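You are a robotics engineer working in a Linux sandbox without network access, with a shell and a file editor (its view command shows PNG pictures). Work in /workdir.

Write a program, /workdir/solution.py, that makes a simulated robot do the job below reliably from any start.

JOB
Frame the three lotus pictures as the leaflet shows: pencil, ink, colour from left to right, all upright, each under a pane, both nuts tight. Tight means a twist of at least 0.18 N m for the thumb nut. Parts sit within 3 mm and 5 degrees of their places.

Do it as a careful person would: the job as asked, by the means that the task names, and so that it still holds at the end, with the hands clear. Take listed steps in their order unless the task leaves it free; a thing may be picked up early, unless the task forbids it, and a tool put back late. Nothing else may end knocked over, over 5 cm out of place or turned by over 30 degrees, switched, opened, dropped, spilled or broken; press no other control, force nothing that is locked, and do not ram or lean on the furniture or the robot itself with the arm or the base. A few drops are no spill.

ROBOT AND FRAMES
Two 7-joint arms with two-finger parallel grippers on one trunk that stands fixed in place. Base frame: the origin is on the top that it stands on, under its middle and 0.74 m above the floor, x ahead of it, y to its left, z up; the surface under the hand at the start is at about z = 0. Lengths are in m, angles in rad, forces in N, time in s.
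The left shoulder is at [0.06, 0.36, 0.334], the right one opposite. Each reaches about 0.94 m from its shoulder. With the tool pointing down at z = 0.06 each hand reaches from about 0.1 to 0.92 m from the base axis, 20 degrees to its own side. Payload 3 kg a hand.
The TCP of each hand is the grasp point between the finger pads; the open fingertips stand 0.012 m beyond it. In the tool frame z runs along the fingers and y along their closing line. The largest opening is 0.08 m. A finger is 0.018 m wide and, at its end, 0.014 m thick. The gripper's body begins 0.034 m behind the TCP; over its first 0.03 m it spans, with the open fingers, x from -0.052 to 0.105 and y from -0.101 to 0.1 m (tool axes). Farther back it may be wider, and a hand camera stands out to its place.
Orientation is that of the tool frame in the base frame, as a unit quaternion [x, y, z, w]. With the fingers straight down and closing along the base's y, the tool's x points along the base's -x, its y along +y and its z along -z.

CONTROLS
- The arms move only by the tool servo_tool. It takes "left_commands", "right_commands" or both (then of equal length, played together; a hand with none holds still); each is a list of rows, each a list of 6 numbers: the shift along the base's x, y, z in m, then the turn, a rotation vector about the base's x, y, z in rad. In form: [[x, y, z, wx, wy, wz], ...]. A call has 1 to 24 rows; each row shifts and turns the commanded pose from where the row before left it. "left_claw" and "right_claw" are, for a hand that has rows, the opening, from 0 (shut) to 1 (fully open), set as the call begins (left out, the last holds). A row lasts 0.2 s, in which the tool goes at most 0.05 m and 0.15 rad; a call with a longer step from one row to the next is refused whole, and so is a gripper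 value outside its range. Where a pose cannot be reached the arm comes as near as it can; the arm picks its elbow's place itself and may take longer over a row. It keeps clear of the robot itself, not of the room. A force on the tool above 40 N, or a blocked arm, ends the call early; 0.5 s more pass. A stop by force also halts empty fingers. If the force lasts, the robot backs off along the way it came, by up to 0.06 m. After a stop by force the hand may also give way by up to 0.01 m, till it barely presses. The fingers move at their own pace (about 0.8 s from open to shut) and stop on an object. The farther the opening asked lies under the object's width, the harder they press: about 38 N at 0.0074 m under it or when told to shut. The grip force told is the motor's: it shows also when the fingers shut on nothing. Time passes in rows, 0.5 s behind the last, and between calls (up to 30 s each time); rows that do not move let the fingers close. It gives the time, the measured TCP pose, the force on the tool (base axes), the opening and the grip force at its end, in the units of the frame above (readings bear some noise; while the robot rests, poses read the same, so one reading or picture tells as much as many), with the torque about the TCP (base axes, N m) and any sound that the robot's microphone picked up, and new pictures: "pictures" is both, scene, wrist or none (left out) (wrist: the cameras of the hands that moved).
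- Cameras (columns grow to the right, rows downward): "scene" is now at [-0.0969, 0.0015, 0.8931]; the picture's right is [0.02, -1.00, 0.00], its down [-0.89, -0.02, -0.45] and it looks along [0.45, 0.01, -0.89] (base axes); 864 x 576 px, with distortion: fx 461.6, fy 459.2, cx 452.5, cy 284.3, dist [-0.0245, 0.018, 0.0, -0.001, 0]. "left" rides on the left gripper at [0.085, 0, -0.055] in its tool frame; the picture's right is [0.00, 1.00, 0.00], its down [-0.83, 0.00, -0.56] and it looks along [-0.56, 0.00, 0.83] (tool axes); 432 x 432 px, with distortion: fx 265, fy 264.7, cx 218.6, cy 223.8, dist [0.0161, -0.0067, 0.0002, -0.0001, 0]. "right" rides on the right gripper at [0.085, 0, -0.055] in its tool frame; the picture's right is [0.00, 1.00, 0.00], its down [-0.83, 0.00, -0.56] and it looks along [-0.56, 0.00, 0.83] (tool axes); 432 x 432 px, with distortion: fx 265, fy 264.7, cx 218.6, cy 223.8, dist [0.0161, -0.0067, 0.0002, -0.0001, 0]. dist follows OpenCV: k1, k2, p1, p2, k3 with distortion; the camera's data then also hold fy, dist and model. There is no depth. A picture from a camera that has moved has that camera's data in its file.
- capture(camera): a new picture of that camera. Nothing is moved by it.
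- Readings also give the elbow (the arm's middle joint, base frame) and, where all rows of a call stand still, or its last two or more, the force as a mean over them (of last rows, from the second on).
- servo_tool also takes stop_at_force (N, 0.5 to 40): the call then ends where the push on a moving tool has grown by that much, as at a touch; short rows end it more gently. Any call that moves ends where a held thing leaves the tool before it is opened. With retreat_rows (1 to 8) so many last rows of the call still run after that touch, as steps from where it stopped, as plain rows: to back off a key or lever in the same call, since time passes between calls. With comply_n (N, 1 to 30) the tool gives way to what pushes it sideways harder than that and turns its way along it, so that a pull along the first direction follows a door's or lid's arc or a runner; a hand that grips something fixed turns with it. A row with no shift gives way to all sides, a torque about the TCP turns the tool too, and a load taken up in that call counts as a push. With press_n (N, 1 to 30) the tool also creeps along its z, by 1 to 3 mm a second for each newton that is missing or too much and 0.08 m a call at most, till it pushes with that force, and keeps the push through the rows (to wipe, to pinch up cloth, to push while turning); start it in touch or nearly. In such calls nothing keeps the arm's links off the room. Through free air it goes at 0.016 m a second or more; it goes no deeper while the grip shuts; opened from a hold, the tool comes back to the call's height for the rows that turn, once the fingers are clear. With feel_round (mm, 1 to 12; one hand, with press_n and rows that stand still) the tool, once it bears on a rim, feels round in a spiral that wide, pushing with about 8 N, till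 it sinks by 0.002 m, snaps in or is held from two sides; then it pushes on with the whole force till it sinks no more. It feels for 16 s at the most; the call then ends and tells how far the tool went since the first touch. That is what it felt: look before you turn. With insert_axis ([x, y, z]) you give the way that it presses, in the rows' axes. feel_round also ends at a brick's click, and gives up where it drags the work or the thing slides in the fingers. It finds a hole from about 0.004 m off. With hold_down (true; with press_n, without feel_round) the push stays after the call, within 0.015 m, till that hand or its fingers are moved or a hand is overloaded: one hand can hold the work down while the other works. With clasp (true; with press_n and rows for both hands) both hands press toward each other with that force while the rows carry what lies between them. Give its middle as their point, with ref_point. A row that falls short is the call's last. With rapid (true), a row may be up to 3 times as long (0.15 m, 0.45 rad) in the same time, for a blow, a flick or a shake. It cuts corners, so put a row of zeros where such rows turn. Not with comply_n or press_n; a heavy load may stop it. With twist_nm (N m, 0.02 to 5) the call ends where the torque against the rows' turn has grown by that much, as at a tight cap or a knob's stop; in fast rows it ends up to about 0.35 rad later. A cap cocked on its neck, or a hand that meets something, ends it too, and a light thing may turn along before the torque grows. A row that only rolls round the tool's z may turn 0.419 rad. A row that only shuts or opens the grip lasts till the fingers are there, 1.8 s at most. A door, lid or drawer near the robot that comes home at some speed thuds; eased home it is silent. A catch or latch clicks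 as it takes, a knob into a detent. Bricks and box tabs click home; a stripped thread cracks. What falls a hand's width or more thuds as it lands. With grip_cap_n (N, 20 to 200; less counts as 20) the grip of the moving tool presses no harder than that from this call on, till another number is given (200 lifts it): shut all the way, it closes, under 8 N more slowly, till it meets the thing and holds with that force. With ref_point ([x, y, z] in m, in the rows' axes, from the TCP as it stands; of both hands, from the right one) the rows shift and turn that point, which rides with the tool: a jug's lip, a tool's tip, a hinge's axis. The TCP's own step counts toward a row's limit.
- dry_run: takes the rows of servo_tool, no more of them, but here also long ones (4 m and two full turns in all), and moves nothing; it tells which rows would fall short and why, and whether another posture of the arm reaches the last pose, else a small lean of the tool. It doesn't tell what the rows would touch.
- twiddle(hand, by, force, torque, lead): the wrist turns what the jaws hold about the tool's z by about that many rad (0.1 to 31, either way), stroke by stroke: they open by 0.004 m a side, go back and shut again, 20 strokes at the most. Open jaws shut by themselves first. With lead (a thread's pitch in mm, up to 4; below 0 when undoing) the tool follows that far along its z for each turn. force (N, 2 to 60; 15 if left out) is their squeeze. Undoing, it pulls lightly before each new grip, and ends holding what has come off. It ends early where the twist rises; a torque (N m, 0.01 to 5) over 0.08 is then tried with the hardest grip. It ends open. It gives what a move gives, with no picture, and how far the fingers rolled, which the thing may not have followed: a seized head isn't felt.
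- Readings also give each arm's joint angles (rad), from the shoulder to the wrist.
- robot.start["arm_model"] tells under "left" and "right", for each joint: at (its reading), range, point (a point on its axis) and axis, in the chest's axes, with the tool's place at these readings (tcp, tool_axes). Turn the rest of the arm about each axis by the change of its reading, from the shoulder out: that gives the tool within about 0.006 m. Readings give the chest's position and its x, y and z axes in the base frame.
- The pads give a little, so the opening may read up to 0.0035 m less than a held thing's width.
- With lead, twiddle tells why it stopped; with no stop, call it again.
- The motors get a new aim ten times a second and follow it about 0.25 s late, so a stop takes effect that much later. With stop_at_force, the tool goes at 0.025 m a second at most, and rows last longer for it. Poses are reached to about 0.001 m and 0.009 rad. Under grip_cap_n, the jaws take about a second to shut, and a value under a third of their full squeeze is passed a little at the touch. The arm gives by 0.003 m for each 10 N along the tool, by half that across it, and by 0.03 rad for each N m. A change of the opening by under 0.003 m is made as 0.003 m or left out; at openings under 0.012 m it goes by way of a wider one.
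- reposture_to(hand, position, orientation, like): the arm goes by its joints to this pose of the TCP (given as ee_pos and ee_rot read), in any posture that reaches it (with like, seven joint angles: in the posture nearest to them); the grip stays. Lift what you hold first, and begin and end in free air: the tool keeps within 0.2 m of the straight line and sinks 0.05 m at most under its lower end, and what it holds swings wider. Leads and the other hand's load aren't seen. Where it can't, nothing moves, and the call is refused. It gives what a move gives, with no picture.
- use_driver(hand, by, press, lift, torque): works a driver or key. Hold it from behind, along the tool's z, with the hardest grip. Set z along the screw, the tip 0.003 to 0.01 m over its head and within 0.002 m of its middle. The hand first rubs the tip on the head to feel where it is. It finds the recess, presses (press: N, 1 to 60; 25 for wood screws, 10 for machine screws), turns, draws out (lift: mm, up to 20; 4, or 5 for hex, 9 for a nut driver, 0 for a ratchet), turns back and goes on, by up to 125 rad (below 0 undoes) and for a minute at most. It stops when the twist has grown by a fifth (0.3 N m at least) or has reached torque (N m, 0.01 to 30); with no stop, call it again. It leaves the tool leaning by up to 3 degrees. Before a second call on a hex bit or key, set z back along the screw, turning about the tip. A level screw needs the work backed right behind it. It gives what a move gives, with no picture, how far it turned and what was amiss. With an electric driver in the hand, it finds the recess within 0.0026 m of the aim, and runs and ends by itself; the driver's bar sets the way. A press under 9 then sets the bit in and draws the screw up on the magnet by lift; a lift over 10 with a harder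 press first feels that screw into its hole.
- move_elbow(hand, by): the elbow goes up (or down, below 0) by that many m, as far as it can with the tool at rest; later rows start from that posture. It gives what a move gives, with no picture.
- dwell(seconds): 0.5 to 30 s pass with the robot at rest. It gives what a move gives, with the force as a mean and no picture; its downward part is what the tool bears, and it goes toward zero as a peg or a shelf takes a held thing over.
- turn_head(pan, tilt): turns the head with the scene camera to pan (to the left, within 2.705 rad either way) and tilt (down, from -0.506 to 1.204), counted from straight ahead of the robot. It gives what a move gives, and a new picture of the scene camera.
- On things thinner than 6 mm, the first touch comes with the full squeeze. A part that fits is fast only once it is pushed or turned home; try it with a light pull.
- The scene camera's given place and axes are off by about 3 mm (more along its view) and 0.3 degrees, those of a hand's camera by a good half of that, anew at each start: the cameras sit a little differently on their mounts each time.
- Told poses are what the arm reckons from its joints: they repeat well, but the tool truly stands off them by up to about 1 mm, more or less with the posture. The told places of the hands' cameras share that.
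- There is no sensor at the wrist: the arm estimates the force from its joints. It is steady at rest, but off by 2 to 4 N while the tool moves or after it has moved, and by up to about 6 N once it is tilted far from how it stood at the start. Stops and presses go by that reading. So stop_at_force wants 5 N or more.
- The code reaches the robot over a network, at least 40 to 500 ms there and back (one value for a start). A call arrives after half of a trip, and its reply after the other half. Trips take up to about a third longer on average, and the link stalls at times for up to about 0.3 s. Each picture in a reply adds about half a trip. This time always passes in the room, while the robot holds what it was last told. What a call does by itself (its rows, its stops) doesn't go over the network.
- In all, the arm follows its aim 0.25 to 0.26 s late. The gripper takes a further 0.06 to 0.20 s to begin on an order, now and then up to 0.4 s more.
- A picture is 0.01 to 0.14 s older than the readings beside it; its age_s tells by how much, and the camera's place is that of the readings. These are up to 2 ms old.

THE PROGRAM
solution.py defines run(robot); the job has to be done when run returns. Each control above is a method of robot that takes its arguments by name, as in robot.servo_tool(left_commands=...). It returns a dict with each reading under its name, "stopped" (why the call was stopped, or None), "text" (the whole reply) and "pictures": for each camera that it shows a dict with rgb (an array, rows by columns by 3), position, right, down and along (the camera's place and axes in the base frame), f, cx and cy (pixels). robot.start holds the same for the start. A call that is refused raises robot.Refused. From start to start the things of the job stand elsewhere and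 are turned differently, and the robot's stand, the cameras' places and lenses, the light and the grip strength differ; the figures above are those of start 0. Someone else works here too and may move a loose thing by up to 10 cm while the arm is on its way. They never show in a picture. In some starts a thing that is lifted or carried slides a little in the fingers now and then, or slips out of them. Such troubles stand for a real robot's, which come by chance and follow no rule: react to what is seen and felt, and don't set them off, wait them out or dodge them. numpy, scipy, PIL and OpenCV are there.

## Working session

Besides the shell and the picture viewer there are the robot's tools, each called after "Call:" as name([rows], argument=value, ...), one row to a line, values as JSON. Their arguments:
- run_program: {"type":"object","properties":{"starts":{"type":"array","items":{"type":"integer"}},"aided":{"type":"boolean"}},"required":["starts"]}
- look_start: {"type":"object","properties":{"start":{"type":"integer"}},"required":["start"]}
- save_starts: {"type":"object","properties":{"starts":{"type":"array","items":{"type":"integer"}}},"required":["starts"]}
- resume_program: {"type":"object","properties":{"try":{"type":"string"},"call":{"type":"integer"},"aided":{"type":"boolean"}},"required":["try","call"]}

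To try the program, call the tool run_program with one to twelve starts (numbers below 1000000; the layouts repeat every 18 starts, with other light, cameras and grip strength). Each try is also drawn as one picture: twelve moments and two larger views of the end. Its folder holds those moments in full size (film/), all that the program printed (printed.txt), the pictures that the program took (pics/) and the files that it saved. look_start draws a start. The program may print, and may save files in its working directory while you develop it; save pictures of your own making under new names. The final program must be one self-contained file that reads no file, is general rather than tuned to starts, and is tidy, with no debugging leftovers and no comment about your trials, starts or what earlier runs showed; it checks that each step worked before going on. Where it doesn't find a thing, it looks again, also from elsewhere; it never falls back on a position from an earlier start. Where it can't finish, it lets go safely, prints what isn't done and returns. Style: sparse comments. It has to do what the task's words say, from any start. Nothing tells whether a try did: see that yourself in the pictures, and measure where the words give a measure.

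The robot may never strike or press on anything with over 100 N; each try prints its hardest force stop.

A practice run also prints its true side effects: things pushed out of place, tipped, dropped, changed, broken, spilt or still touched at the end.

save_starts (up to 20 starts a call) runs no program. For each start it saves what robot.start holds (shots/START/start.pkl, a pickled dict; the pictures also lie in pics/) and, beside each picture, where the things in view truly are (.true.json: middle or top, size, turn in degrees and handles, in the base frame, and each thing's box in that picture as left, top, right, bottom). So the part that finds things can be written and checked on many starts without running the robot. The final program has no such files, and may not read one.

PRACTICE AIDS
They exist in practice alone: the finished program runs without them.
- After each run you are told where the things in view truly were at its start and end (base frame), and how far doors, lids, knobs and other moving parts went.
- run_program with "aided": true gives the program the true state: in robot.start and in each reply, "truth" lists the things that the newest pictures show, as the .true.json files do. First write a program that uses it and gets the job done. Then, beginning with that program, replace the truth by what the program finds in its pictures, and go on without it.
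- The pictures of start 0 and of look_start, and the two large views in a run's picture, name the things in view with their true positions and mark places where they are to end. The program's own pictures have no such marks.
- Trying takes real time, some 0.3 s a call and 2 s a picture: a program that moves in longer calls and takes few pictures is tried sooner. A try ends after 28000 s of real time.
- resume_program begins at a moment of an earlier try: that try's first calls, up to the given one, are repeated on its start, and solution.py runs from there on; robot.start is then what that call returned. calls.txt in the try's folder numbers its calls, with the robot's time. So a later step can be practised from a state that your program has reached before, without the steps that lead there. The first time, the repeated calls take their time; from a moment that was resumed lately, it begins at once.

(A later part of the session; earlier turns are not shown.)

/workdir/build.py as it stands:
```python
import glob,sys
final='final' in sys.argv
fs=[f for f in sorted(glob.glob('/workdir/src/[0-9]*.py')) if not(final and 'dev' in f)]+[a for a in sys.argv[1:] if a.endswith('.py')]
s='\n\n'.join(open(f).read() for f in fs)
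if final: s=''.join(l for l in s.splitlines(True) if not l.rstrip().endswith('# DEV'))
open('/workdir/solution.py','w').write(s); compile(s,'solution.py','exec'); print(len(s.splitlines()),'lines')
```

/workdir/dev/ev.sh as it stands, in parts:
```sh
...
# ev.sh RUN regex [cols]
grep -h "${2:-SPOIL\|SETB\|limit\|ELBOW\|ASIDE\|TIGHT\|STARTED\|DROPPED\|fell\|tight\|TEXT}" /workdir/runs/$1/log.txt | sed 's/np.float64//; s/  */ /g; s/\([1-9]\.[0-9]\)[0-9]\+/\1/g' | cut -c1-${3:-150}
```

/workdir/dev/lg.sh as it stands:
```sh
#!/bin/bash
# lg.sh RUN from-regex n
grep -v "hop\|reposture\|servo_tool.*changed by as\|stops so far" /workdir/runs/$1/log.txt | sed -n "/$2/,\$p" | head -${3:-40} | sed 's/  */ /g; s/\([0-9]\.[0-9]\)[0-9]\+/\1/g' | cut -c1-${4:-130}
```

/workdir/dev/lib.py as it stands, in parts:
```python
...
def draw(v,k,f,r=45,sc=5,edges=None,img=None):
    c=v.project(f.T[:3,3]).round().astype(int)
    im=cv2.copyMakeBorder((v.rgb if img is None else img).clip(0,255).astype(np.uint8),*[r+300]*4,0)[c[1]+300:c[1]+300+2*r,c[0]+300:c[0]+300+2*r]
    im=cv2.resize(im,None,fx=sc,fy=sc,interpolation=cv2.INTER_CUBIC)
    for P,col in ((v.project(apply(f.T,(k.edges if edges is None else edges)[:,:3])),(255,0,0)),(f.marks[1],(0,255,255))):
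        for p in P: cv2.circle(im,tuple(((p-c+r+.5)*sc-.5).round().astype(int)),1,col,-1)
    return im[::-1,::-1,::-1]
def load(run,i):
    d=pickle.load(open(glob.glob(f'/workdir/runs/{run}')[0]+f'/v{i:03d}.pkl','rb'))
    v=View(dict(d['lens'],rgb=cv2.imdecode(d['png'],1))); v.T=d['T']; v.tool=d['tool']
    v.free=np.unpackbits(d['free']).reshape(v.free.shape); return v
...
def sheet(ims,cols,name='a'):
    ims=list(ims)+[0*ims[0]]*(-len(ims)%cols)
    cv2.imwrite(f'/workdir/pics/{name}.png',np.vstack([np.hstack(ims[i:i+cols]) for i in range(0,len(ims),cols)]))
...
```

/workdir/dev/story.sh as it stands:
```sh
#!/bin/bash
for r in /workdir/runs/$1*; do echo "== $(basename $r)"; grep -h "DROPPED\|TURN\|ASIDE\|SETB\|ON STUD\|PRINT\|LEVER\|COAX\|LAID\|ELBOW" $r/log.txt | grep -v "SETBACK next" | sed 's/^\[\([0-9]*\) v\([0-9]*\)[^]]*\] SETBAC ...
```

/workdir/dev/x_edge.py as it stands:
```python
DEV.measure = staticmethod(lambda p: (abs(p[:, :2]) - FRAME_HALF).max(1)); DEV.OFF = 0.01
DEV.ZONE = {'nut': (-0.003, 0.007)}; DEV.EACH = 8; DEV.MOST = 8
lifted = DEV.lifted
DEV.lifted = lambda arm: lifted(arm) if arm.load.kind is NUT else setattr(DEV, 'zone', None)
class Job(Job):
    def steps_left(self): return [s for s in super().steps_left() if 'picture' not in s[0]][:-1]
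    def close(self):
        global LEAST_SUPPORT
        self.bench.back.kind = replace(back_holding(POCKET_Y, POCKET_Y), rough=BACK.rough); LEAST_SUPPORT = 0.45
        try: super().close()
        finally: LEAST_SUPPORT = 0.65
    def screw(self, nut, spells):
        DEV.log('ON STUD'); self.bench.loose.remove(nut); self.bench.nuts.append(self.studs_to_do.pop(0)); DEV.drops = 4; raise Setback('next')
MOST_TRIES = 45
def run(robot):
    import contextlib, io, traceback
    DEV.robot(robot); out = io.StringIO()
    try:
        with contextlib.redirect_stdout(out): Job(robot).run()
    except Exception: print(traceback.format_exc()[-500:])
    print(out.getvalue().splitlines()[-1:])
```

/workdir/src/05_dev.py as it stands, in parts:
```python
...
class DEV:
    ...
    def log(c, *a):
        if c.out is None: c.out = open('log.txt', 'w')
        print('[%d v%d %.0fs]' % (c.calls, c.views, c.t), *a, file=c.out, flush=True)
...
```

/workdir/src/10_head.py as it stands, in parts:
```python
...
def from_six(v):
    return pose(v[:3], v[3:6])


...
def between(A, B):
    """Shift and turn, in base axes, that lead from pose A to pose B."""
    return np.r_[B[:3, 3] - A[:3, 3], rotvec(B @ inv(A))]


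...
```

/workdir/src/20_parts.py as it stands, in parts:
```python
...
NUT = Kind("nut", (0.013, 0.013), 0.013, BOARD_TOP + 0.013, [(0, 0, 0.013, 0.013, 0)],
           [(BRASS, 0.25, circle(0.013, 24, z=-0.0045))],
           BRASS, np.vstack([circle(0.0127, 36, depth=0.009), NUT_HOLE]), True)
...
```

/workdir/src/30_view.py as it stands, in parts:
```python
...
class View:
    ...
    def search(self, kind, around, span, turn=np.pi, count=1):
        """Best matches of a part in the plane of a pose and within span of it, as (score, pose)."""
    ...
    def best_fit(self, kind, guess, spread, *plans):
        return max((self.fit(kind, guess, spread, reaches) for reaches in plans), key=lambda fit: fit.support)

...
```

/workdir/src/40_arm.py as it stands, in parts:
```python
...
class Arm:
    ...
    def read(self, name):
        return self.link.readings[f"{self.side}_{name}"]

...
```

Call:
run_program(starts=[49,50,54], aided=true)

```text
start 49: the program ran to its end; ended at 420 s after 260 calls; force stops 0; side effects: none; picture: runs/048_start49/film.png
truly, at the start (base frame, m): frame back middle [0.266, -0.063, 0.029], turned -90.0 degrees; pencil picture middle [0.396, 0.152, 0.017], turned -90.0 degrees; acrylic pane middle [0.396, -0.278, 0.017], turned -90.0 degrees; ink picture middle [0.266, 0.257, 0.017], turned -90.0 degrees; acrylic pane middle [0.266, -0.383, 0.017], turned -90.0 degrees; colour picture middle [0.266, 0.152, 0.017], turned -90.0 degrees; acrylic pane middle [0.266, -0.278, 0.017], turned -90.0 degrees; frame front middle [0.431, -0.063, 0.02], turned -90.0 degrees; thumb nut middle [0.346, 0.336, 0.015], turned -167.0 degrees; thumb nut middle [0.373, -0.409, 0.015], turned 132.0 degrees; framing leaflet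 middle [0.631, 0.033, 0.133], turned -89.0 degrees; framing board middle [0.351, -0.063, 0.008], turned -90.0 degrees
truly, at the end (base frame, m): frame back middle [0.266, -0.061, 0.029], turned -90.0 degrees; pencil picture middle [0.396, 0.152, 0.017], turned -90.0 degrees; acrylic pane middle [0.396, -0.278, 0.017], turned -90.0 degrees; ink picture middle [0.266, 0.257, 0.017], turned -90.0 degrees; acrylic pane middle [0.266, -0.383, 0.017], turned -90.0 degrees; colour picture middle [0.266, 0.152, 0.017], turned -90.0 degrees; acrylic pane middle [0.266, -0.278, 0.017], turned -90.0 degrees; frame front middle [0.267, -0.062, 0.032], turned -90.0 degrees; thumb nut middle [0.267, 0.071, 0.05], turned 22.0 degrees; thumb nut middle [0.266, -0.193, 0.05], turned -23.0 degrees
['The pictures are framed.']

start 50: the program ran to its end; ended at 394 s after 261 calls; force stops 0; side effects: none; picture: runs/048_start50/film.png
truly, at the start (base frame, m): frame back middle [0.251, 0.076, 0.029], turned -90.0 degrees; pencil picture middle [0.382, 0.29, 0.017], turned -90.0 degrees; acrylic pane middle [0.38, -0.14, 0.017], turned -90.0 degrees; ink picture middle [0.253, 0.396, 0.017], turned -90.0 degrees; acrylic pane middle [0.25, -0.244, 0.017], turned -90.0 degrees; colour picture middle [0.252, 0.291, 0.017], turned -90.0 degrees; acrylic pane middle [0.25, -0.139, 0.017], turned -90.0 degrees; frame front middle [0.416, 0.075, 0.02], turned -90.0 degrees; thumb nut middle [0.339, 0.381, 0.015], turned -155.0 degrees; thumb nut middle [0.419, -0.199, 0.015], turned -176.0 degrees; framing leaflet middle [0.626, 0.111, 0.133], turned -88.0 degrees
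truly, at the end (base frame, m): frame back middle [0.251, 0.076, 0.029], turned -90.0 degrees; pencil picture middle [0.382, 0.29, 0.017], turned -90.0 degrees; acrylic pane middle [0.38, -0.14, 0.017], turned -90.0 degrees; ink picture middle [0.253, 0.396, 0.017], turned -90.0 degrees; acrylic pane middle [0.25, -0.244, 0.017], turned -90.0 degrees; colour picture middle [0.252, 0.291, 0.017], turned -90.0 degrees; acrylic pane middle [0.25, -0.139, 0.017], turned -90.0 degrees; frame front middle [0.251, 0.076, 0.032], turned -90.0 degrees; thumb nut middle [0.252, 0.208, 0.05], turned 22.0 degrees; thumb nut middle [0.25, -0.056, 0.05], turned 22.0 degrees; framing leaflet middle [0.626, 0.111, 0.133], turned -88.0 degrees
['The pictures are framed.']

start 54: the program ran to its end; ended at 484 s after 319 calls; force stops 0; side effects: none; picture: runs/048_start54/film.png
truly, at the start (base frame, m): frame back middle [0.27, 0.03, 0.029], turned -90.0 degrees; pencil picture middle [0.4, 0.245, 0.017], turned -90.0 degrees; acrylic pane middle [0.4, -0.184, 0.017], turned -91.0 degrees; ink picture middle [0.27, 0.35, 0.017], turned -90.0 degrees; acrylic pane middle [0.27, -0.29, 0.017], turned -90.0 degrees; colour picture middle [0.27, 0.245, 0.017], turned -90.0 degrees; acrylic pane middle [0.27, -0.185, 0.017], turned -90.0 degrees; frame front middle [0.434, -0.087, 0.022], turned -97.0 degrees; thumb nut middle [0.373, 0.429, 0.015], turned 157.0 degrees; thumb nut middle [0.321, -0.359, 0.015], turned 127.0 degrees; framing leaflet middle [0.625, 0.03, 0.133], turned -90.0 degrees; framing board middle [0.355, 0.03, 0.008], turned -90.0 degrees
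truly, at the end (base frame, m): frame back middle [0.27, 0.03, 0.029], turned -90.0 degrees; pencil picture middle [0.4, 0.245, 0.017], turned -90.0 degrees; acrylic pane middle [0.4, -0.184, 0.017], turned -91.0 degrees; ink picture middle [0.27, 0.35, 0.017], turned -90.0 degrees; acrylic pane middle [0.27, -0.29, 0.017], turned -90.0 degrees; colour picture middle [0.27, 0.245, 0.017], turned -90.0 degrees; acrylic pane middle [0.27, -0.185, 0.017], turned -90.0 degrees; frame front middle [0.27, 0.03, 0.032], turned -90.0 degrees; thumb nut middle [0.27, 0.162, 0.05], turned -22.0 degrees; thumb nut middle [0.27, -0.102, 0.05], turned 23.0 degrees
['The pictures are framed.']
```

```bash
cd /workdir && dev/story.sh 048
```

```text
== 048_start49
ASIDE nut slip@103 TURN head TURN rim ON STUD ASIDE nut slip@206 TURN rim ON STUD 

== 048_start50
ASIDE nut slip@116 TURN rim ON STUD slip@188 TURN head TURN rim ON STUD 

== 048_start54
ASIDE front ASIDE nut slip@141 TURN head TURN rim slip@174 TURN rim ON STUD ASIDE nut <237v36 nut is not where it was> slip@266 TURN rim ON STUD 
```

```bash
cd /workdir && dev/lg.sh 048_start54 "^.23[0-9] " 22 130 | grep -v "scene\|found"; grep -B3 "SETB" runs/043_start48/log.txt | grep -v reposture | sed 's/  */ /g' | cut -c1-130; cd dev; cat > t.py <<'E'
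from lib import *
import re,os
DEV.log=lambda *a:None
ims=[]
for run in ('048_start54','043_start48'):
    L=open(f'/workdir/runs/{run}/log.txt').read(); i=L.index('nut is not where'); L=L[:i].splitlines()
    n=int(re.search(r' v(\d+)',L[-1]).group(1)); T=from_six(np.array([re.search(r'nut \[(.*?)\]',l).group(1) for l in L if 'sight' in l and 'nut' in l][-1].split(),float)/1e3)
    v=load(run,n); f=v.best_fit(NUT,T,[0.01, 0.01, 0.01, 0.15, 0.15, 1e-4],(2,2,2),(6,4,2,2)); print(f.support,between(T,f.T)*1e3); ims.append(draw(v,NUT,f,50,3))
sheet(ims,2)
E
python t.py
```

```text
[231 v34 355s] sight right nut [ 321.2 -358.8 20.9 -0. -0.0 0.0] moved [-2.8 -1.4 -0.0 -0. -0.0 0.0] 1.0
[231 v34 355s] tight nut
[231 v34 355s] BRING nut None
[231 v34 355s] ASIDE nut
[235 v35 358s] sight right nut [ 321.3 -358.7 20.9 -0. -0.0 -0.0] moved [ 0.1 0.1 -0.0 -0. -0.0 -0.0] 1.0
[237 v36 361s] best nut None None
[237 v36 361s] SETBACK the nut is not where it was
[249 v38 375s] sight left front [270.2 30.3 37.6 1.0 0.2 8.2] moved [-1.7 -5.6 0.6 1.0 0.2 8.2] 1.0
[256 v39 383s] sight right nut [ 369.8 -331.3 20.9 -0. -0.0 0.0] moved [-2.1 -1.3 -0.0 -0. -0.0 0.0] 1.0
[256 v39 383s] BRING nut right
[258 v40 386s] sight right nut [ 369.7 -331.1 20.9 0. 0. 0.0] moved [-0.1 0.1 -0.0 0. 0.0 0.0] 0.9
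[260 v40 392s] at grip [-0.4 -0.0 -0.0] [-0. 0. 1.6 -0. 0. ] 0.0 0.0
[261 v40 393s] shut 246 24.8
[328 v43 587s] sight left nut [358.45 336.37 20.96 -0. -0.03 0.26] moved [-0.14 0.02 -0. -0.01 -0.01 -0.04] 0.94
[330 v44 590s] best nut [ 356.23 339.52 26.41 -140.52 51.47 0.07] 0.6
[330 v44 590s] SETBACK the nut is not where it was
0.3485260421729135 [  -6.52    7.11   15.45 -365.8   -31.65    0.05]
0.5966965094803101 [  -2.28    3.18    5.51 -141.78   49.16   -0.18]
```

View /workdir/pics/a.png

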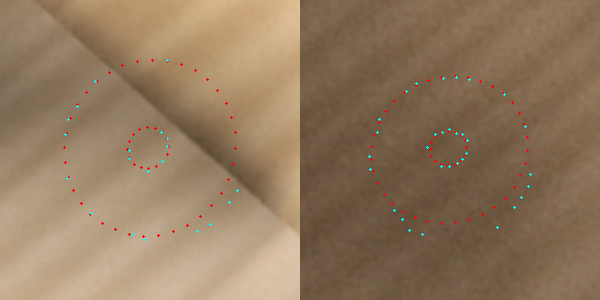

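```bash
cd /workdir && sed -n '/^def run/,$p' dev/x_edge.py > dev/x_quiet.py && cat > dev/x_drop.py <<'E'
DEV.DROP = {'picture': 1}; DEV.ROWS = (5, 15); DEV.EACH = 4; DEV.MOST = 12
lifted = DEV.lifted
DEV.lifted = lambda arm: lifted(arm) if arm.load.name == 'ink' else setattr(DEV, 'left', None)
class Job(Job):
    def steps_left(self): return [s for s in super().steps_left() if s[0] in ('frame back', 'ink picture', 'colour picture', 'pencil picture')]
E
python build.py dev/x_drop.py dev/x_quiet.py
```

```text
1467 lines
```

Call:
run_program(starts=[46,37,49,50,52], aided=true)

```text
start 46: the program ran to its end; ended at 386 s after 271 calls; force stops 0; side effects: none; picture: runs/049_start46/film.png
truly, at the start (base frame, m): frame back middle [0.207, 0.062, 0.029], turned 83.0 degrees; pencil picture middle [0.393, 0.295, 0.017], turned -90.0 degrees; acrylic pane middle [0.395, -0.135, 0.017], turned -90.0 degrees; ink picture middle [0.263, 0.4, 0.017], turned -90.0 degrees; acrylic pane middle [0.265, -0.24, 0.017], turned -90.0 degrees; colour picture middle [0.263, 0.295, 0.017], turned -90.0 degrees; acrylic pane middle [0.265, -0.135, 0.017], turned -90.0 degrees; frame front middle [0.429, 0.08, 0.02], turned -90.0 degrees; thumb nut middle [0.428, 0.442, 0.015], turned 81.0 degrees; thumb nut middle [0.395, -0.287, 0.015], turned -40.0 degrees; framing leaflet middle [0.626, 0.081, 0.133], turned -91.0 degrees; framing board middle [0.349, 0.08, 0.008], turned -90.0 degrees
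truly, at the end (base frame, m): frame back middle [0.266, 0.077, 0.029], turned 91.0 degrees; pencil picture middle [0.265, 0.157, 0.022], turned -89.0 degrees; acrylic pane middle [0.395, -0.135, 0.017], turned -90.0 degrees; ink picture middle [0.266, 0.077, 0.022], turned -90.0 degrees; acrylic pane middle [0.265, -0.24, 0.017], turned -90.0 degrees; colour picture middle [0.267, -0.003, 0.022], turned -89.0 degrees; acrylic pane middle [0.265, -0.135, 0.017], turned -90.0 degrees; frame front middle [0.429, 0.08, 0.02], turned -90.0 degrees; thumb nut middle [0.428, 0.442, 0.015], turned 81.0 degrees; thumb nut middle [0.395, -0.287, 0.015], turned -40.0 degrees
['The pictures are framed.']

start 37: the program ran to its end; ended at 464 s after 289 calls; force stops 0; side effects: none; picture: runs/049_start37/film.png
truly, at the start (base frame, m): frame back middle [0.27, 0.03, 0.029], turned -90.0 degrees; pencil picture middle [0.4, 0.245, 0.017], turned -90.0 degrees; acrylic pane middle [0.4, -0.185, 0.017], turned -90.0 degrees; ink picture middle [0.27, 0.35, 0.017], turned -90.0 degrees; acrylic pane middle [0.27, -0.29, 0.017], turned -90.0 degrees; colour picture middle [0.27, 0.245, 0.017], turned -90.0 degrees; acrylic pane middle [0.27, -0.185, 0.017], turned -90.0 degrees; frame front middle [0.432, 0.059, 0.02], turned 85.0 degrees; thumb nut middle [0.352, 0.381, 0.015], turned -78.0 degrees; thumb nut middle [0.437, -0.251, 0.015], turned -25.0 degrees; framing leaflet middle [0.625, 0.03, 0.133], turned -90.0 degrees
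truly, at the end (base frame, m): frame back middle [0.27, 0.03, 0.029], turned -90.0 degrees; pencil picture middle [0.271, 0.109, 0.022], turned -90.0 degrees; acrylic pane middle [0.4, -0.185, 0.017], turned -90.0 degrees; ink picture middle [0.271, 0.029, 0.022], turned -90.0 degrees; acrylic pane middle [0.27, -0.29, 0.017], turned -90.0 degrees; colour picture middle [0.271, -0.05, 0.022], turned -90.0 degrees; acrylic pane middle [0.27, -0.185, 0.017], turned -90.0 degrees; frame front middle [0.436, 0.034, 0.02], turned 90.0 degrees; thumb nut middle [0.352, 0.381, 0.015], turned -78.0 degrees; thumb nut middle [0.437, -0.251, 0.015], turned -25.0 degrees
['The pictures are framed.']

start 49: the program ran to its end; ended at 373 s after 261 calls; force stops 0; side effects: none; picture: runs/049_start49/film.png
truly, at the start (base frame, m): frame back middle [0.266, -0.063, 0.029], turned -90.0 degrees; pencil picture middle [0.396, 0.152, 0.017], turned -90.0 degrees; acrylic pane middle [0.396, -0.278, 0.017], turned -90.0 degrees; ink picture middle [0.266, 0.257, 0.017], turned -90.0 degrees; acrylic pane middle [0.266, -0.383, 0.017], turned -90.0 degrees; colour picture middle [0.266, 0.152, 0.017], turned -90.0 degrees; acrylic pane middle [0.266, -0.278, 0.017], turned -90.0 degrees; frame front middle [0.431, -0.063, 0.02], turned -90.0 degrees; thumb nut middle [0.346, 0.336, 0.015], turned -167.0 degrees; thumb nut middle [0.373, -0.409, 0.015], turned 132.0 degrees; framing leaflet middle [0.631, 0.033, 0.133], turned -89.0 degrees; framing board middle [0.351, -0.063, 0.008], turned -90.0 degrees
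truly, at the end (base frame, m): frame back middle [0.266, -0.062, 0.029], turned -90.0 degrees; pencil picture middle [0.267, 0.018, 0.022], turned -90.0 degrees; acrylic pane middle [0.396, -0.278, 0.017], turned -90.0 degrees; ink picture middle [0.267, -0.062, 0.022], turned -90.0 degrees; acrylic pane middle [0.266, -0.383, 0.017], turned -90.0 degrees; colour picture middle [0.267, -0.142, 0.022], turned -90.0 degrees; acrylic pane middle [0.266, -0.278, 0.017], turned -90.0 degrees; frame front middle [0.431, -0.063, 0.02], turned -90.0 degrees; thumb nut middle [0.346, 0.336, 0.015], turned -167.0 degrees; thumb nut middle [0.373, -0.409, 0.015], turned 132.0 degrees
['The pictures are framed.']

start 50: the program ran to its end; ended at 276 s after 211 calls; force stops 0; side effects: none; picture: runs/049_start50/film.png
truly, at the start (base frame, m): frame back middle [0.251, 0.076, 0.029], turned -90.0 degrees; pencil picture middle [0.382, 0.29, 0.017], turned -90.0 degrees; acrylic pane middle [0.38, -0.14, 0.017], turned -90.0 degrees; ink picture middle [0.253, 0.396, 0.017], turned -90.0 degrees; acrylic pane middle [0.25, -0.244, 0.017], turned -90.0 degrees; colour picture middle [0.252, 0.291, 0.017], turned -90.0 degrees; acrylic pane middle [0.25, -0.139, 0.017], turned -90.0 degrees; frame front middle [0.416, 0.075, 0.02], turned -90.0 degrees; thumb nut middle [0.339, 0.381, 0.015], turned -155.0 degrees; thumb nut middle [0.419, -0.199, 0.015], turned -176.0 degrees; framing leaflet middle [0.626, 0.111, 0.133], turned -88.0 degrees
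truly, at the end (base frame, m): frame back middle [0.252, 0.076, 0.029], turned -90.0 degrees; pencil picture middle [0.253, 0.156, 0.022], turned -90.0 degrees; acrylic pane middle [0.38, -0.14, 0.017], turned -90.0 degrees; ink picture middle [0.252, 0.076, 0.022], turned -90.0 degrees; acrylic pane middle [0.25, -0.244, 0.017], turned -90.0 degrees; colour picture middle [0.252, -0.004, 0.022], turned -90.0 degrees; acrylic pane middle [0.25, -0.139, 0.017], turned -90.0 degrees; frame front middle [0.416, 0.075, 0.02], turned -90.0 degrees; thumb nut middle [0.339, 0.381, 0.015], turned -155.0 degrees; thumb nut middle [0.419, -0.199, 0.015], turned -176.0 degrees; framing leaflet middle [0.626, 0.111, 0.133], turned -88.0 degrees
['The pictures are framed.']

start 52: the program ran to its end; ended at 675 s after 376 calls; force stops 0; side effects: none; picture: runs/049_start52/film.png
truly, at the start (base frame, m): frame back middle [0.235, 0.037, 0.029], turned -90.0 degrees; pencil picture middle [0.367, 0.25, 0.017], turned -90.0 degrees; acrylic pane middle [0.363, -0.18, 0.017], turned -90.0 degrees; ink picture middle [0.237, 0.357, 0.017], turned -90.0 degrees; acrylic pane middle [0.232, -0.283, 0.017], turned -90.0 degrees; colour picture middle [0.237, 0.252, 0.017], turned -90.0 degrees; acrylic pane middle [0.233, -0.178, 0.017], turned -90.0 degrees; frame front middle [0.4, 0.035, 0.02], turned -90.0 degrees; thumb nut middle [0.333, 0.422, 0.015], turned -63.0 degrees; thumb nut middle [0.32, -0.296, 0.015], turned -153.0 degrees; framing leaflet middle [0.608, 0.049, 0.133], turned -91.0 degrees; framing board middle [0.32, 0.036, 0.008], turned -90.0 degrees
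truly, at the end (base frame, m): frame back middle [0.235, 0.035, 0.029], turned -91.0 degrees; pencil picture middle [0.236, 0.115, 0.022], turned -91.0 degrees; acrylic pane middle [0.363, -0.18, 0.017], turned -90.0 degrees; ink picture middle [0.236, 0.035, 0.022], turned -91.0 degrees; acrylic pane middle [0.232, -0.284, 0.017], turned -90.0 degrees; colour picture middle [0.235, -0.046, 0.022], turned -90.0 degrees; acrylic pane middle [0.233, -0.179, 0.017], turned -90.0 degrees; frame front middle [0.4, 0.035, 0.02], turned -90.0 degrees; thumb nut middle [0.333, 0.422, 0.015], turned -63.0 degrees; thumb nut middle [0.32, -0.296, 0.015], turned -153.0 degrees
['The pictures are framed.']
```

```bash
cd /workdir && dev/story.sh 049
```

```text
== 049_start37
ASIDE front LAID pencil picture slip@113 slip@131 slip@150 slip@170 LAID ink picture slip@221 slip@240 LAID colour picture 

== 049_start46
ASIDE back slip@79 LAID pencil picture slip@110 slip@129 slip@148 slip@168 LAID ink picture slip@230 LAID colour picture 

== 049_start49
LAID pencil picture slip@96 slip@115 slip@134 slip@152 <169v28 picture sits badly in the hand> LAID ink picture LAID colour picture 

== 049_start50
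LAID pencil picture slip@95 slip@114 slip@134 slip@154 LAID ink picture LAID colour picture 

== 049_start52
LAID pencil picture slip@95 slip@113 LEVER slip@153 ASIDE picture ELBOW ELBOW <186v32 picture is not where it was> slip@214 <231v39 picture sits badly in the hand> LAID ink picture ELBOW <287v44 left hand did not arrive (stopped in row 1 (left hand): the > ELBOW ELBOW ELBOW ELBOW ELBOW ELBOW <305v47 left hand did not arrive (stopped in row 1 (left hand): the > ELBOW ELBOW ELBOW ELBOW ELBOW ASIDE picture LAID colour picture 
```

```bash
cd /workdir && sed -n '/^\[153 /,/^\[186 /p;/^\[27[0-9] /,/^\[287 .*SETB/p' runs/049_start52/log.txt | grep -v "hop\|scene\|stops so far\|found nut\|found pane" | sed 's/  */ /g; s/\([0-9]\.[0-9]\)[0-9]\+/\1/g; s/np.float64//' | cut -c1-230 | head -50; grep ELBOW runs/049_start52/log.txt | cut -c1-70 | tail -12
```

```text
[153 v26 266s] servo_tool left [317.7 236.7 45. ] F [0.9, 0.7, -2.2] [-0.1 0.1 0.0] w 0.0 dev drop
[153 v26 266s] SETBACK the picture slipped out of the fingers
[153 v26 266s] fell [287.6 246.1 18.7 31.2 185.9 -11.8]
[159 v26 273s] reposture_to left [317.3 245.5 119.3] F [-0.3, -0.4, -1.2] [ 0.3 -0.0 0.0 2.7 0.2 0.9 0.1] w 0.0 
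[161 v27 275s] sight left picture [301.2 242.7 22.0 2.3 61.8 -66.2] moved [ 13.5 -3.3 3.2 -34.6 -122.9 -53.3] 1.0
[161 v27 275s] best picture [ 244.5 230.6 48.6 -207.5 -38.5 3110.4] 0.8
[161 v27 275s] ASIDE picture
[163 v27 280s] reposture_to left [274.2 229.7 148.7] F [-0.1, 0.9, -1.4] [ 0.3 -0.2 0.0 2.8 0.2 1.0 0.2] w 0.0 
[165 v28 281s] sight left picture [ 238.0 234.5 33.3 83.1 583.2 3084.6 ] moved [ -6.5 3.8 -15.2 -397.3 189.6 -1.7] 0.8
[165 v28 281s] tight picture
[167 v29 284s] best picture [ 235.7 233.5 19.2 44.1 114.6 3120.3] 0.8
[167 v29 284s] sight left picture [ 235.7 233.5 19.2 44.1 114.6 3120.3] moved [ -2.2 -0.9 -14.1 299.7 -28.6 -20.6] 0.8
[169 v29 292s] at grip [ 0.6 -0.8 -0.7] [ 13.7 -2. 11. 0. 3043.9] 0.0 0.0
[170 v29 294s] shut 545 15.9
[174 v29 309s] servo_tool left [430.2 352.7 23.2] F [0.2, 0.4, -0.2] [-0.0 -0.0 0.0] w 0.0 stopped in row 24 (left hand): the force on the tool changed by as much as was asked; the commanded pose now lies on the row's line, as far
[174 v29 309s] ELBOW left [0.2, 0.4, 0.5] [-0.7, 0.4, 0.5, 2.6, -2.8, 0.3, -0.5]
[175 v29 310s] ELBOW left [0.2, 0.4, 0.5] [-0.7, 0.4, 0.5, 2.6, -2.8, 0.3, -0.5]
[178 v29 318s] reposture_to left [330.9 241.9 122.5] F [0.1, 0.4, -0.9] [ 0.2 -0.0 0.1 2.7 0.2 0.9 0.1] w 0.0 
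[180 v30 320s] best picture [ 265.8 230.8 33.6 -127.7 283.3 -102.5] 0.6
[180 v30 320s] sight left picture [ 265.8 230.8 33.6 -127.7 283.3 -102.5] moved [ -35.8 -11.9 11.8 -128.9 216.1 -31.0] 0.6
[182 v30 323s] reposture_to left [289.6 213.2 133.9] F [1.4, -0.5, -0.2] [ 0.5 -0.1 0.0 2.7 -0.0 0.9 -0.0] w 0.0 
[184 v31 325s] best picture [265.6 229.5 27.1 -54.8 288.1 -62.5] 0.6
[184 v31 325s] BRING picture ink left
[186 v32 328s] best picture None None
[270 v42 471s] reposture_to left [264.9 36.7 125.2] F [-0.2, -0.2, -1.4] [0.3 0.1 0.5 2.5 0.4 0.8 0.5] w 0.0 
[272 v43 473s] sight left picture [235.1 37.2 23.9 -0. 0.0 -9.8] moved [ 0.5 -0.4 -0.4 -2.4 4.7 -0.0] 1.0
[272 v43 473s] off picture 0.6 [-0.1 -0.1 -0.1 -0.1]
[275 v43 482s] servo_tool left [262.9 36.9 39. ] F [1.0, -0.4, 1.2] [0.1 0.1 0.1] w 0.0 stopped in row 14 (left hand): the force on the tool changed by as much as was asked; the commanded pose now lies on the row's line, as far al
[279 v43 490s] servo_tool left [207.8 37.4 39.1] F [1.2, -0.1, 0.0] [0.1 0.2 0. ] w 0.0 stopped in row 14 (left hand): the force on the tool changed by as much as was asked; the commanded pose now lies on the row's line, as far al
[281 v43 492s] proud [-0.2 -0.1]
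[281 v43 492s] LAID ink picture
[283 v43 496s] reposture_to left [443.9 348.2 119.5] F [0.5, -0.4, -1.3] [-0.0 0.1 0.0 2.4 0.0 1.0 0.0] w 0.0 
[285 v44 498s] sight left picture [ 416.9 353.6 12.0 -0. -0.0 3091.9] moved [ 3.1 5.3 -6.9 0. -0. 51.3] 1.0
[285 v44 498s] BRING picture colour left
[287 v44 508s] servo_tool left [452.1 352.3 96.8] F [0.7, 0.0, -1.6] [-0.0 -0.2 -0.0] w 0.0 stopped in row 1 (left hand): the arm was blocked (forearm on something outside); the commanded pose is now the measured one
[287 v44 508s] ELBOW left [0.1, 0.5, 0.6] [-1.5, 0.4, 1.3, 2.7, -2.4, 0.6, -0.9]
[287 v44 508s] SETBACK the left hand did not arrive (stopped in row 1 (left hand): the arm was blocked (forearm on something outside); the commanded pose is now the measured one)
[287 v44 508s] ELBOW left [0.1469, 0.5181, 0.6059] [-1.529, 0.48, 1.35
[288 v44 509s] ELBOW left [0.1469, 0.5181, 0.6059] [-1.529, 0.48, 1.35
[289 v44 510s] ELBOW left [0.1499, 0.519, 0.6049] [-1.51, 0.485, 1.335
[290 v44 511s] ELBOW left [0.1499, 0.519, 0.6049] [-1.51, 0.485, 1.335
[291 v44 512s] ELBOW left [0.1499, 0.519, 0.6049] [-1.51, 0.485, 1.335
[292 v44 513s] ELBOW left [0.142, 0.5029, 0.6158] [-1.567, 0.428, 1.41
[305 v47 543s] ELBOW left [0.1511, 0.5199, 0.6041] [-1.501, 0.489, 1.3
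[306 v47 544s] ELBOW left [0.1511, 0.5199, 0.6041] [-1.501, 0.489, 1.3
[307 v47 545s] ELBOW left [0.1511, 0.5199, 0.6041] [-1.501, 0.489, 1.3
[308 v47 546s] ELBOW left [0.1511, 0.5199, 0.6041] [-1.501, 0.489, 1.3
[309 v47 548s] ELBOW left [0.1511, 0.5199, 0.6041] [-1.501, 0.489, 1.3
[310 v47 548s] ELBOW left [0.14, 0.5012, 0.6179] [-1.583, 0.422, 1.431
```

```bash
cd /workdir && ls && wc -l src/* && cat src/10_head* src/20_parts*
```

```text
build.py
dev
pics
runs
shots
solution.py
src
src_old2
src_old3
src_old4
src_old5
src_old6
start0
   65 src/05_dev.py
   86 src/10_head.py
  143 src/20_parts.py
  243 src/30_view.py
  199 src/40_arm.py
  274 src/50_bench.py
  429 src/60_job.py
 1439 total
"""Frames three lotus pictures: pictures, panes, frame front, two thumb nuts."""
from collections import Counter
from contextlib import suppress
from dataclasses import dataclass, replace
from functools import cache, partial
from itertools import cycle, islice, product

import cv2
import numpy as np
from scipy.ndimage import gaussian_filter1d, maximum_filter1d
from scipy.optimize import least_squares, linprog
from scipy.spatial.transform import Rotation

inv, norm = np.linalg.inv, np.linalg.norm


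# ---------------------------------------------------------------- poses

def pose(p=(0, 0, 0), w=(0, 0, 0)):
    T = np.eye(4)
    T[:3, :3] = cv2.Rodrigues(np.array(w, float))[0]
    T[:3, 3] = p
    return T


def flat(x=0.0, y=0.0, z=0.0, yaw=0.0):
    return pose((x, y, z), (0, 0, yaw))


def from_six(v):
    return pose(v[:3], v[3:6])


def rotvec(T):
    return Rotation.from_matrix(T[:3, :3]).as_rotvec()


def six(T):
    return np.r_[T[:3, 3], rotvec(T)]


def between(A, B):
    """Shift and turn, in base axes, that lead from pose A to pose B."""
    return np.r_[B[:3, 3] - A[:3, 3], rotvec(B @ inv(A))]


def moved(T, step):
    out = pose(w=step[3:]) @ T
    out[:3, 3] = T[:3, 3] + step[:3]
    return out


def apply(T, points):
    return np.asarray(points, float) @ T[:3, :3].T + T[:3, 3]


def raised(T, dz):
    return flat(z=dz) @ T


def at_least(T, height):
    return raised(T, max(0, height - T[2, 3]))


def yaw_of(T):
    return float(np.arctan2(-T[0, 1], T[1, 1]))


def tilt_of(T):
    return float(np.arccos(np.clip(T[2, 2], -1, 1)))


def level(T, z=None):
    return flat(T[0, 3], T[1, 3], T[2, 3] if z is None else z, yaw_of(T))


def apart(A, B):
    return float(norm(A[:2, 3] - B[:2, 3]))


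def grid(xs, ys, zs):
    return np.stack(np.meshgrid(xs, ys, zs), -1).reshape(-1, 3)


def wrap(angle, period=2 * np.pi):
    return (angle + period / 2) % period - period / 2
# ---------------------------------------------------------------- the kit
# A part's frame sits in the middle of its top face: x up the picture, y to its left.

BOARD_TOP, RIB_TOP = 0.008, 0.015
BACK_REST, FRONT_REST = -0.085, 0.08  # along the board's x: its bare field and its long ribs
SHEET_RESTS = [(x, s * y) for x, y in ((0.045, 0.215), (-0.085, 0.215), (-0.085, 0.32)) for s in (1, -1)]
POCKET_Y = {"pencil": 0.08, "ink": 0.0, "colour": -0.08}
POCKET_HALF, POCKET_DEPTH, WALL, FINGER_GAP = (0.0408, 0.0283), 0.007, 0.003, 0.016
FRAME_HALF, WINDOW_HALF, SHEET_HALF = (0.0625, 0.15), (0.036, 0.0235), (0.04, 0.0275)
SUN = (0.022, -0.011)
STUD_Y, STUD_RADIUS, STUD_LENGTH = 0.132, 0.003, 0.022
THREAD_LENGTH, THREAD_PITCH_MM = 0.006, 1.0

# Weights on the logarithms of red, green and blue.
LIGHT, RED, GREEN, BLUE, YELLOW = (0, 1, 0), (1, -1, 0), (-1, 1, 0), (-1, 0, 1), (0, 1, -1)
PAPER, BRASS, GILT = (-0.4, 0, 1), (0.3, 0.7, -1), (-0.3, 1, -0.4)


def outline(corners, sign=1, depth=0.0, z=0.0, step=0.006, trim=0.001):
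    """Edge pieces round an anticlockwise polygon.

    A row holds middle (3), half length (3), outward normal (3), the sign of
    inside minus outside, and the depth of the side face below.
    """
    rows = []
    for a, b in zip(corners, corners[1:] + corners[:1]):
        a, b = np.array([*a, z]), np.array([*b, z])
        along, length = (b - a) / norm(b - a), norm(b - a) - 2 * trim
        n = max(1, round(length / step))
        for i in range(n):
            middle = a + along * (trim + length * (i + 0.5) / n)
            rows.append([*middle, *(along * length / n / 2), along[1], -along[0], 0, sign, depth])
    return np.array(rows)


def oblong(hx, hy, y=0.0, **style):
    return outline([(hx, y - hy), (hx, y + hy), (-hx, y + hy), (-hx, y - hy)], **style)


def circle(radius, n, x=0.0, y=0.0, sign=1, depth=0.0, z=0.0):
    angles = np.arange(n) * 2 * np.pi / n
    half = radius * 1.2 / n
    return np.array([[x + radius * c, y + radius * s, z, -s * half, c * half, 0, c, s, 0, sign, depth]
                     for c, s in zip(np.cos(angles), np.sin(angles))])


def pocket_walls(filled=(), grow=0.0, **style):
    """Edges of the pockets' walls, without the inner ones of the pockets named."""
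    ix, iy = np.array(POCKET_HALF) - grow
    ox, oy = np.array(POCKET_HALF) + WALL + grow
    g = FINGER_GAP
    bracket = [(g, -oy), (ox, -oy), (ox, oy), (g, oy), (g, iy), (ix, iy), (ix, -iy), (g, -iy)]
    edges = np.vstack([outline([(s * a, y + s * b) for a, b in bracket], **style)
                       for y in POCKET_Y.values() for s in (1, -1)])
    for name in filled:
        edges = edges[(abs(edges[:, :2] - [0, POCKET_Y[name]]) > [ix + 1e-4, iy + 1e-4]).any(1)]
    return edges


def mirrored(*blocks):
    return [(a, b, *rest) for x, y, *rest in blocks for a in {x, -x} for b in {y, -y}]


@dataclass(eq=False)
class Kind:
    name: str
    half: tuple
    thick: float
    top: float           # height of the top face where the part is laid out
    blocks: list         # its shape: (x, y, half x, half y, top)
    rough: list          # (colour weights, least contrast, edges) for the search
    colour: tuple = None  # colour weights and edges for the fit
    edges: np.ndarray = None
    solid: bool = False  # side faces look like the top, so the silhouette counts

    @property
    def sheet(self):
        return self.half == SHEET_HALF

    @property
    def nut(self):
        return self.name == "nut"

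    @property
    def round(self):
        return self.half[0] == self.half[1]


@dataclass(eq=False)
class Part:
    kind: Kind
    T: np.ndarray
    name: str = ""

    def depth(self, points, margin=0.0):
        """How far each point lies under the top of whatever of the part is within margin of it."""
        local, blocks = apply(inv(self.T), points)[:, None], np.array(self.kind.blocks)
        beside = abs(local[..., :2] - blocks[:, :2])
        beside = norm(beside, axis=2) - blocks[:, 2] if self.kind.round else (beside - blocks[:, 2:4]).max(2)
        return np.where(beside < margin, blocks[:, 4] - local[..., 2], -1).max(1)

    def covers(self, T, margin=0.0):
        return bool((abs(apply(inv(self.T), T[:3, 3])[:2]) < np.array(self.kind.half) + margin).all())


def back_holding(pictures, panes):
    """The frame back with pictures and panes in these pockets."""
    rough = [(LIGHT, 0.15, pocket_walls(pictures, 0.0012, step=0.02)), (RED, 0.1, oblong(*FRAME_HALF, step=0.02))]
    blocks = mirrored((0, 0, *FRAME_HALF, -POCKET_DEPTH), (0.0517, 0, 0.0108, 0.15, 0), (0, 0.137, 0.0625, 0.013, 0),
                      (0, STUD_Y, STUD_RADIUS, STUD_RADIUS, STUD_LENGTH),
                      *[(0.03, y, 0.014, WALL / 2, 0) for y in (0.0298, 0.0502, 0.1098)])
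    blocks += [(0, POCKET_Y[name], *SHEET_HALF, 0 if name in panes else -0.003) for name in pictures]
    colour, outer_only = (YELLOW, ()) if len(panes) == len(POCKET_Y) else (LIGHT, POCKET_Y)
    return Kind("back", FRAME_HALF, 0.019, BOARD_TOP + 0.019, blocks, rough,
                colour, pocket_walls(outer_only, depth=POCKET_DEPTH))


BOARD = Kind("board", (0.16, 0.4), BOARD_TOP, BOARD_TOP,
             [(0, 0, 0.16, 0.4, 0), (0, 0, 2, 2, -BOARD_TOP)]
             + [(FRONT_REST, y, 0.056, 0.005, RIB_TOP - BOARD_TOP) for y in (-0.116, -0.04, 0.04, 0.116)]
             + [(x + dx, y, 0.003, 0.017, RIB_TOP - BOARD_TOP) for x, y in SHEET_RESTS for dx in (0.025, -0.025)],
             [(BLUE, 0.06, oblong(0.16, 0.4, step=0.02))])
LEAFLET = Kind("leaflet", (0.2, 0.3), 0, 0, [(0, 0, 0.2, 0.3, 0)], [])
BACK = back_holding((), ())
FRONT = Kind("front", FRAME_HALF, 0.010, RIB_TOP + 0.010,
             mirrored((0.0492, 0, 0.0133, 0.15, 0), (0, 0.04, 0.04, 0.0165, 0), (0, 0.1267, 0.04, 0.0233, 0)),
             [(RED, 0.1, np.vstack([oblong(*FRAME_HALF, step=0.02)]
                                   + [oblong(*WINDOW_HALF, y, sign=-1, step=0.012) for y in POCKET_Y.values()]))],
             GILT, np.vstack([circle(0.0022, 8, s * 0.047, i * 0.015) for s in (1, -1) for i in range(-9, 10)]))
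CLOSED_TOP = BACK.top + FRONT.thick
PICTURE = Kind("picture", SHEET_HALF, 0.004, RIB_TOP + 0.004, [(0, 0, *SHEET_HALF, 0)],
               [(PAPER, 0.15, oblong(*SHEET_HALF, step=0.008))], PAPER, oblong(*SHEET_HALF, depth=0.004))
PANE = Kind("pane", SHEET_HALF, 0.003, RIB_TOP + 0.003, [(0, 0, *SHEET_HALF, 0)],
            [(GREEN, 0.04, oblong(*SHEET_HALF, step=0.005))], GREEN, oblong(*SHEET_HALF, depth=0.003), True)
NUT_HOLE = circle(STUD_RADIUS, 16, sign=-1)
NUT_PROFILE = [(-0.0045, -0.012), (0.0045, -0.012), (0.0045, -0.0075), (0.0085, -0.0075),
               (0.0085, 0.0075), (0.0045, 0.0075), (0.0045, 0.012), (-0.0045, 0.012)]
NUT = Kind("nut", (0.013, 0.013), 0.013, BOARD_TOP + 0.013, [(0, 0, 0.013, 0.013, 0)],
           [(BRASS, 0.25, circle(0.013, 24, z=-0.0045))],
           BRASS, np.vstack([circle(0.0127, 36, depth=0.009), NUT_HOLE]), True)
NUT_ON_HEAD = replace(NUT, edges=np.vstack([circle(0.0127, 36, depth=0.009, z=-0.004), NUT_HOLE]))
NUT_ON_RIM = Kind("nut", (0.0085, 0.0125), 0.025, BOARD_TOP + 0.025, [(0, 0, 0.0085, 0.0125, 0)],
                  [(BRASS, 0.2, outline(NUT_PROFILE, z=-0.0125, step=0.003))])
```

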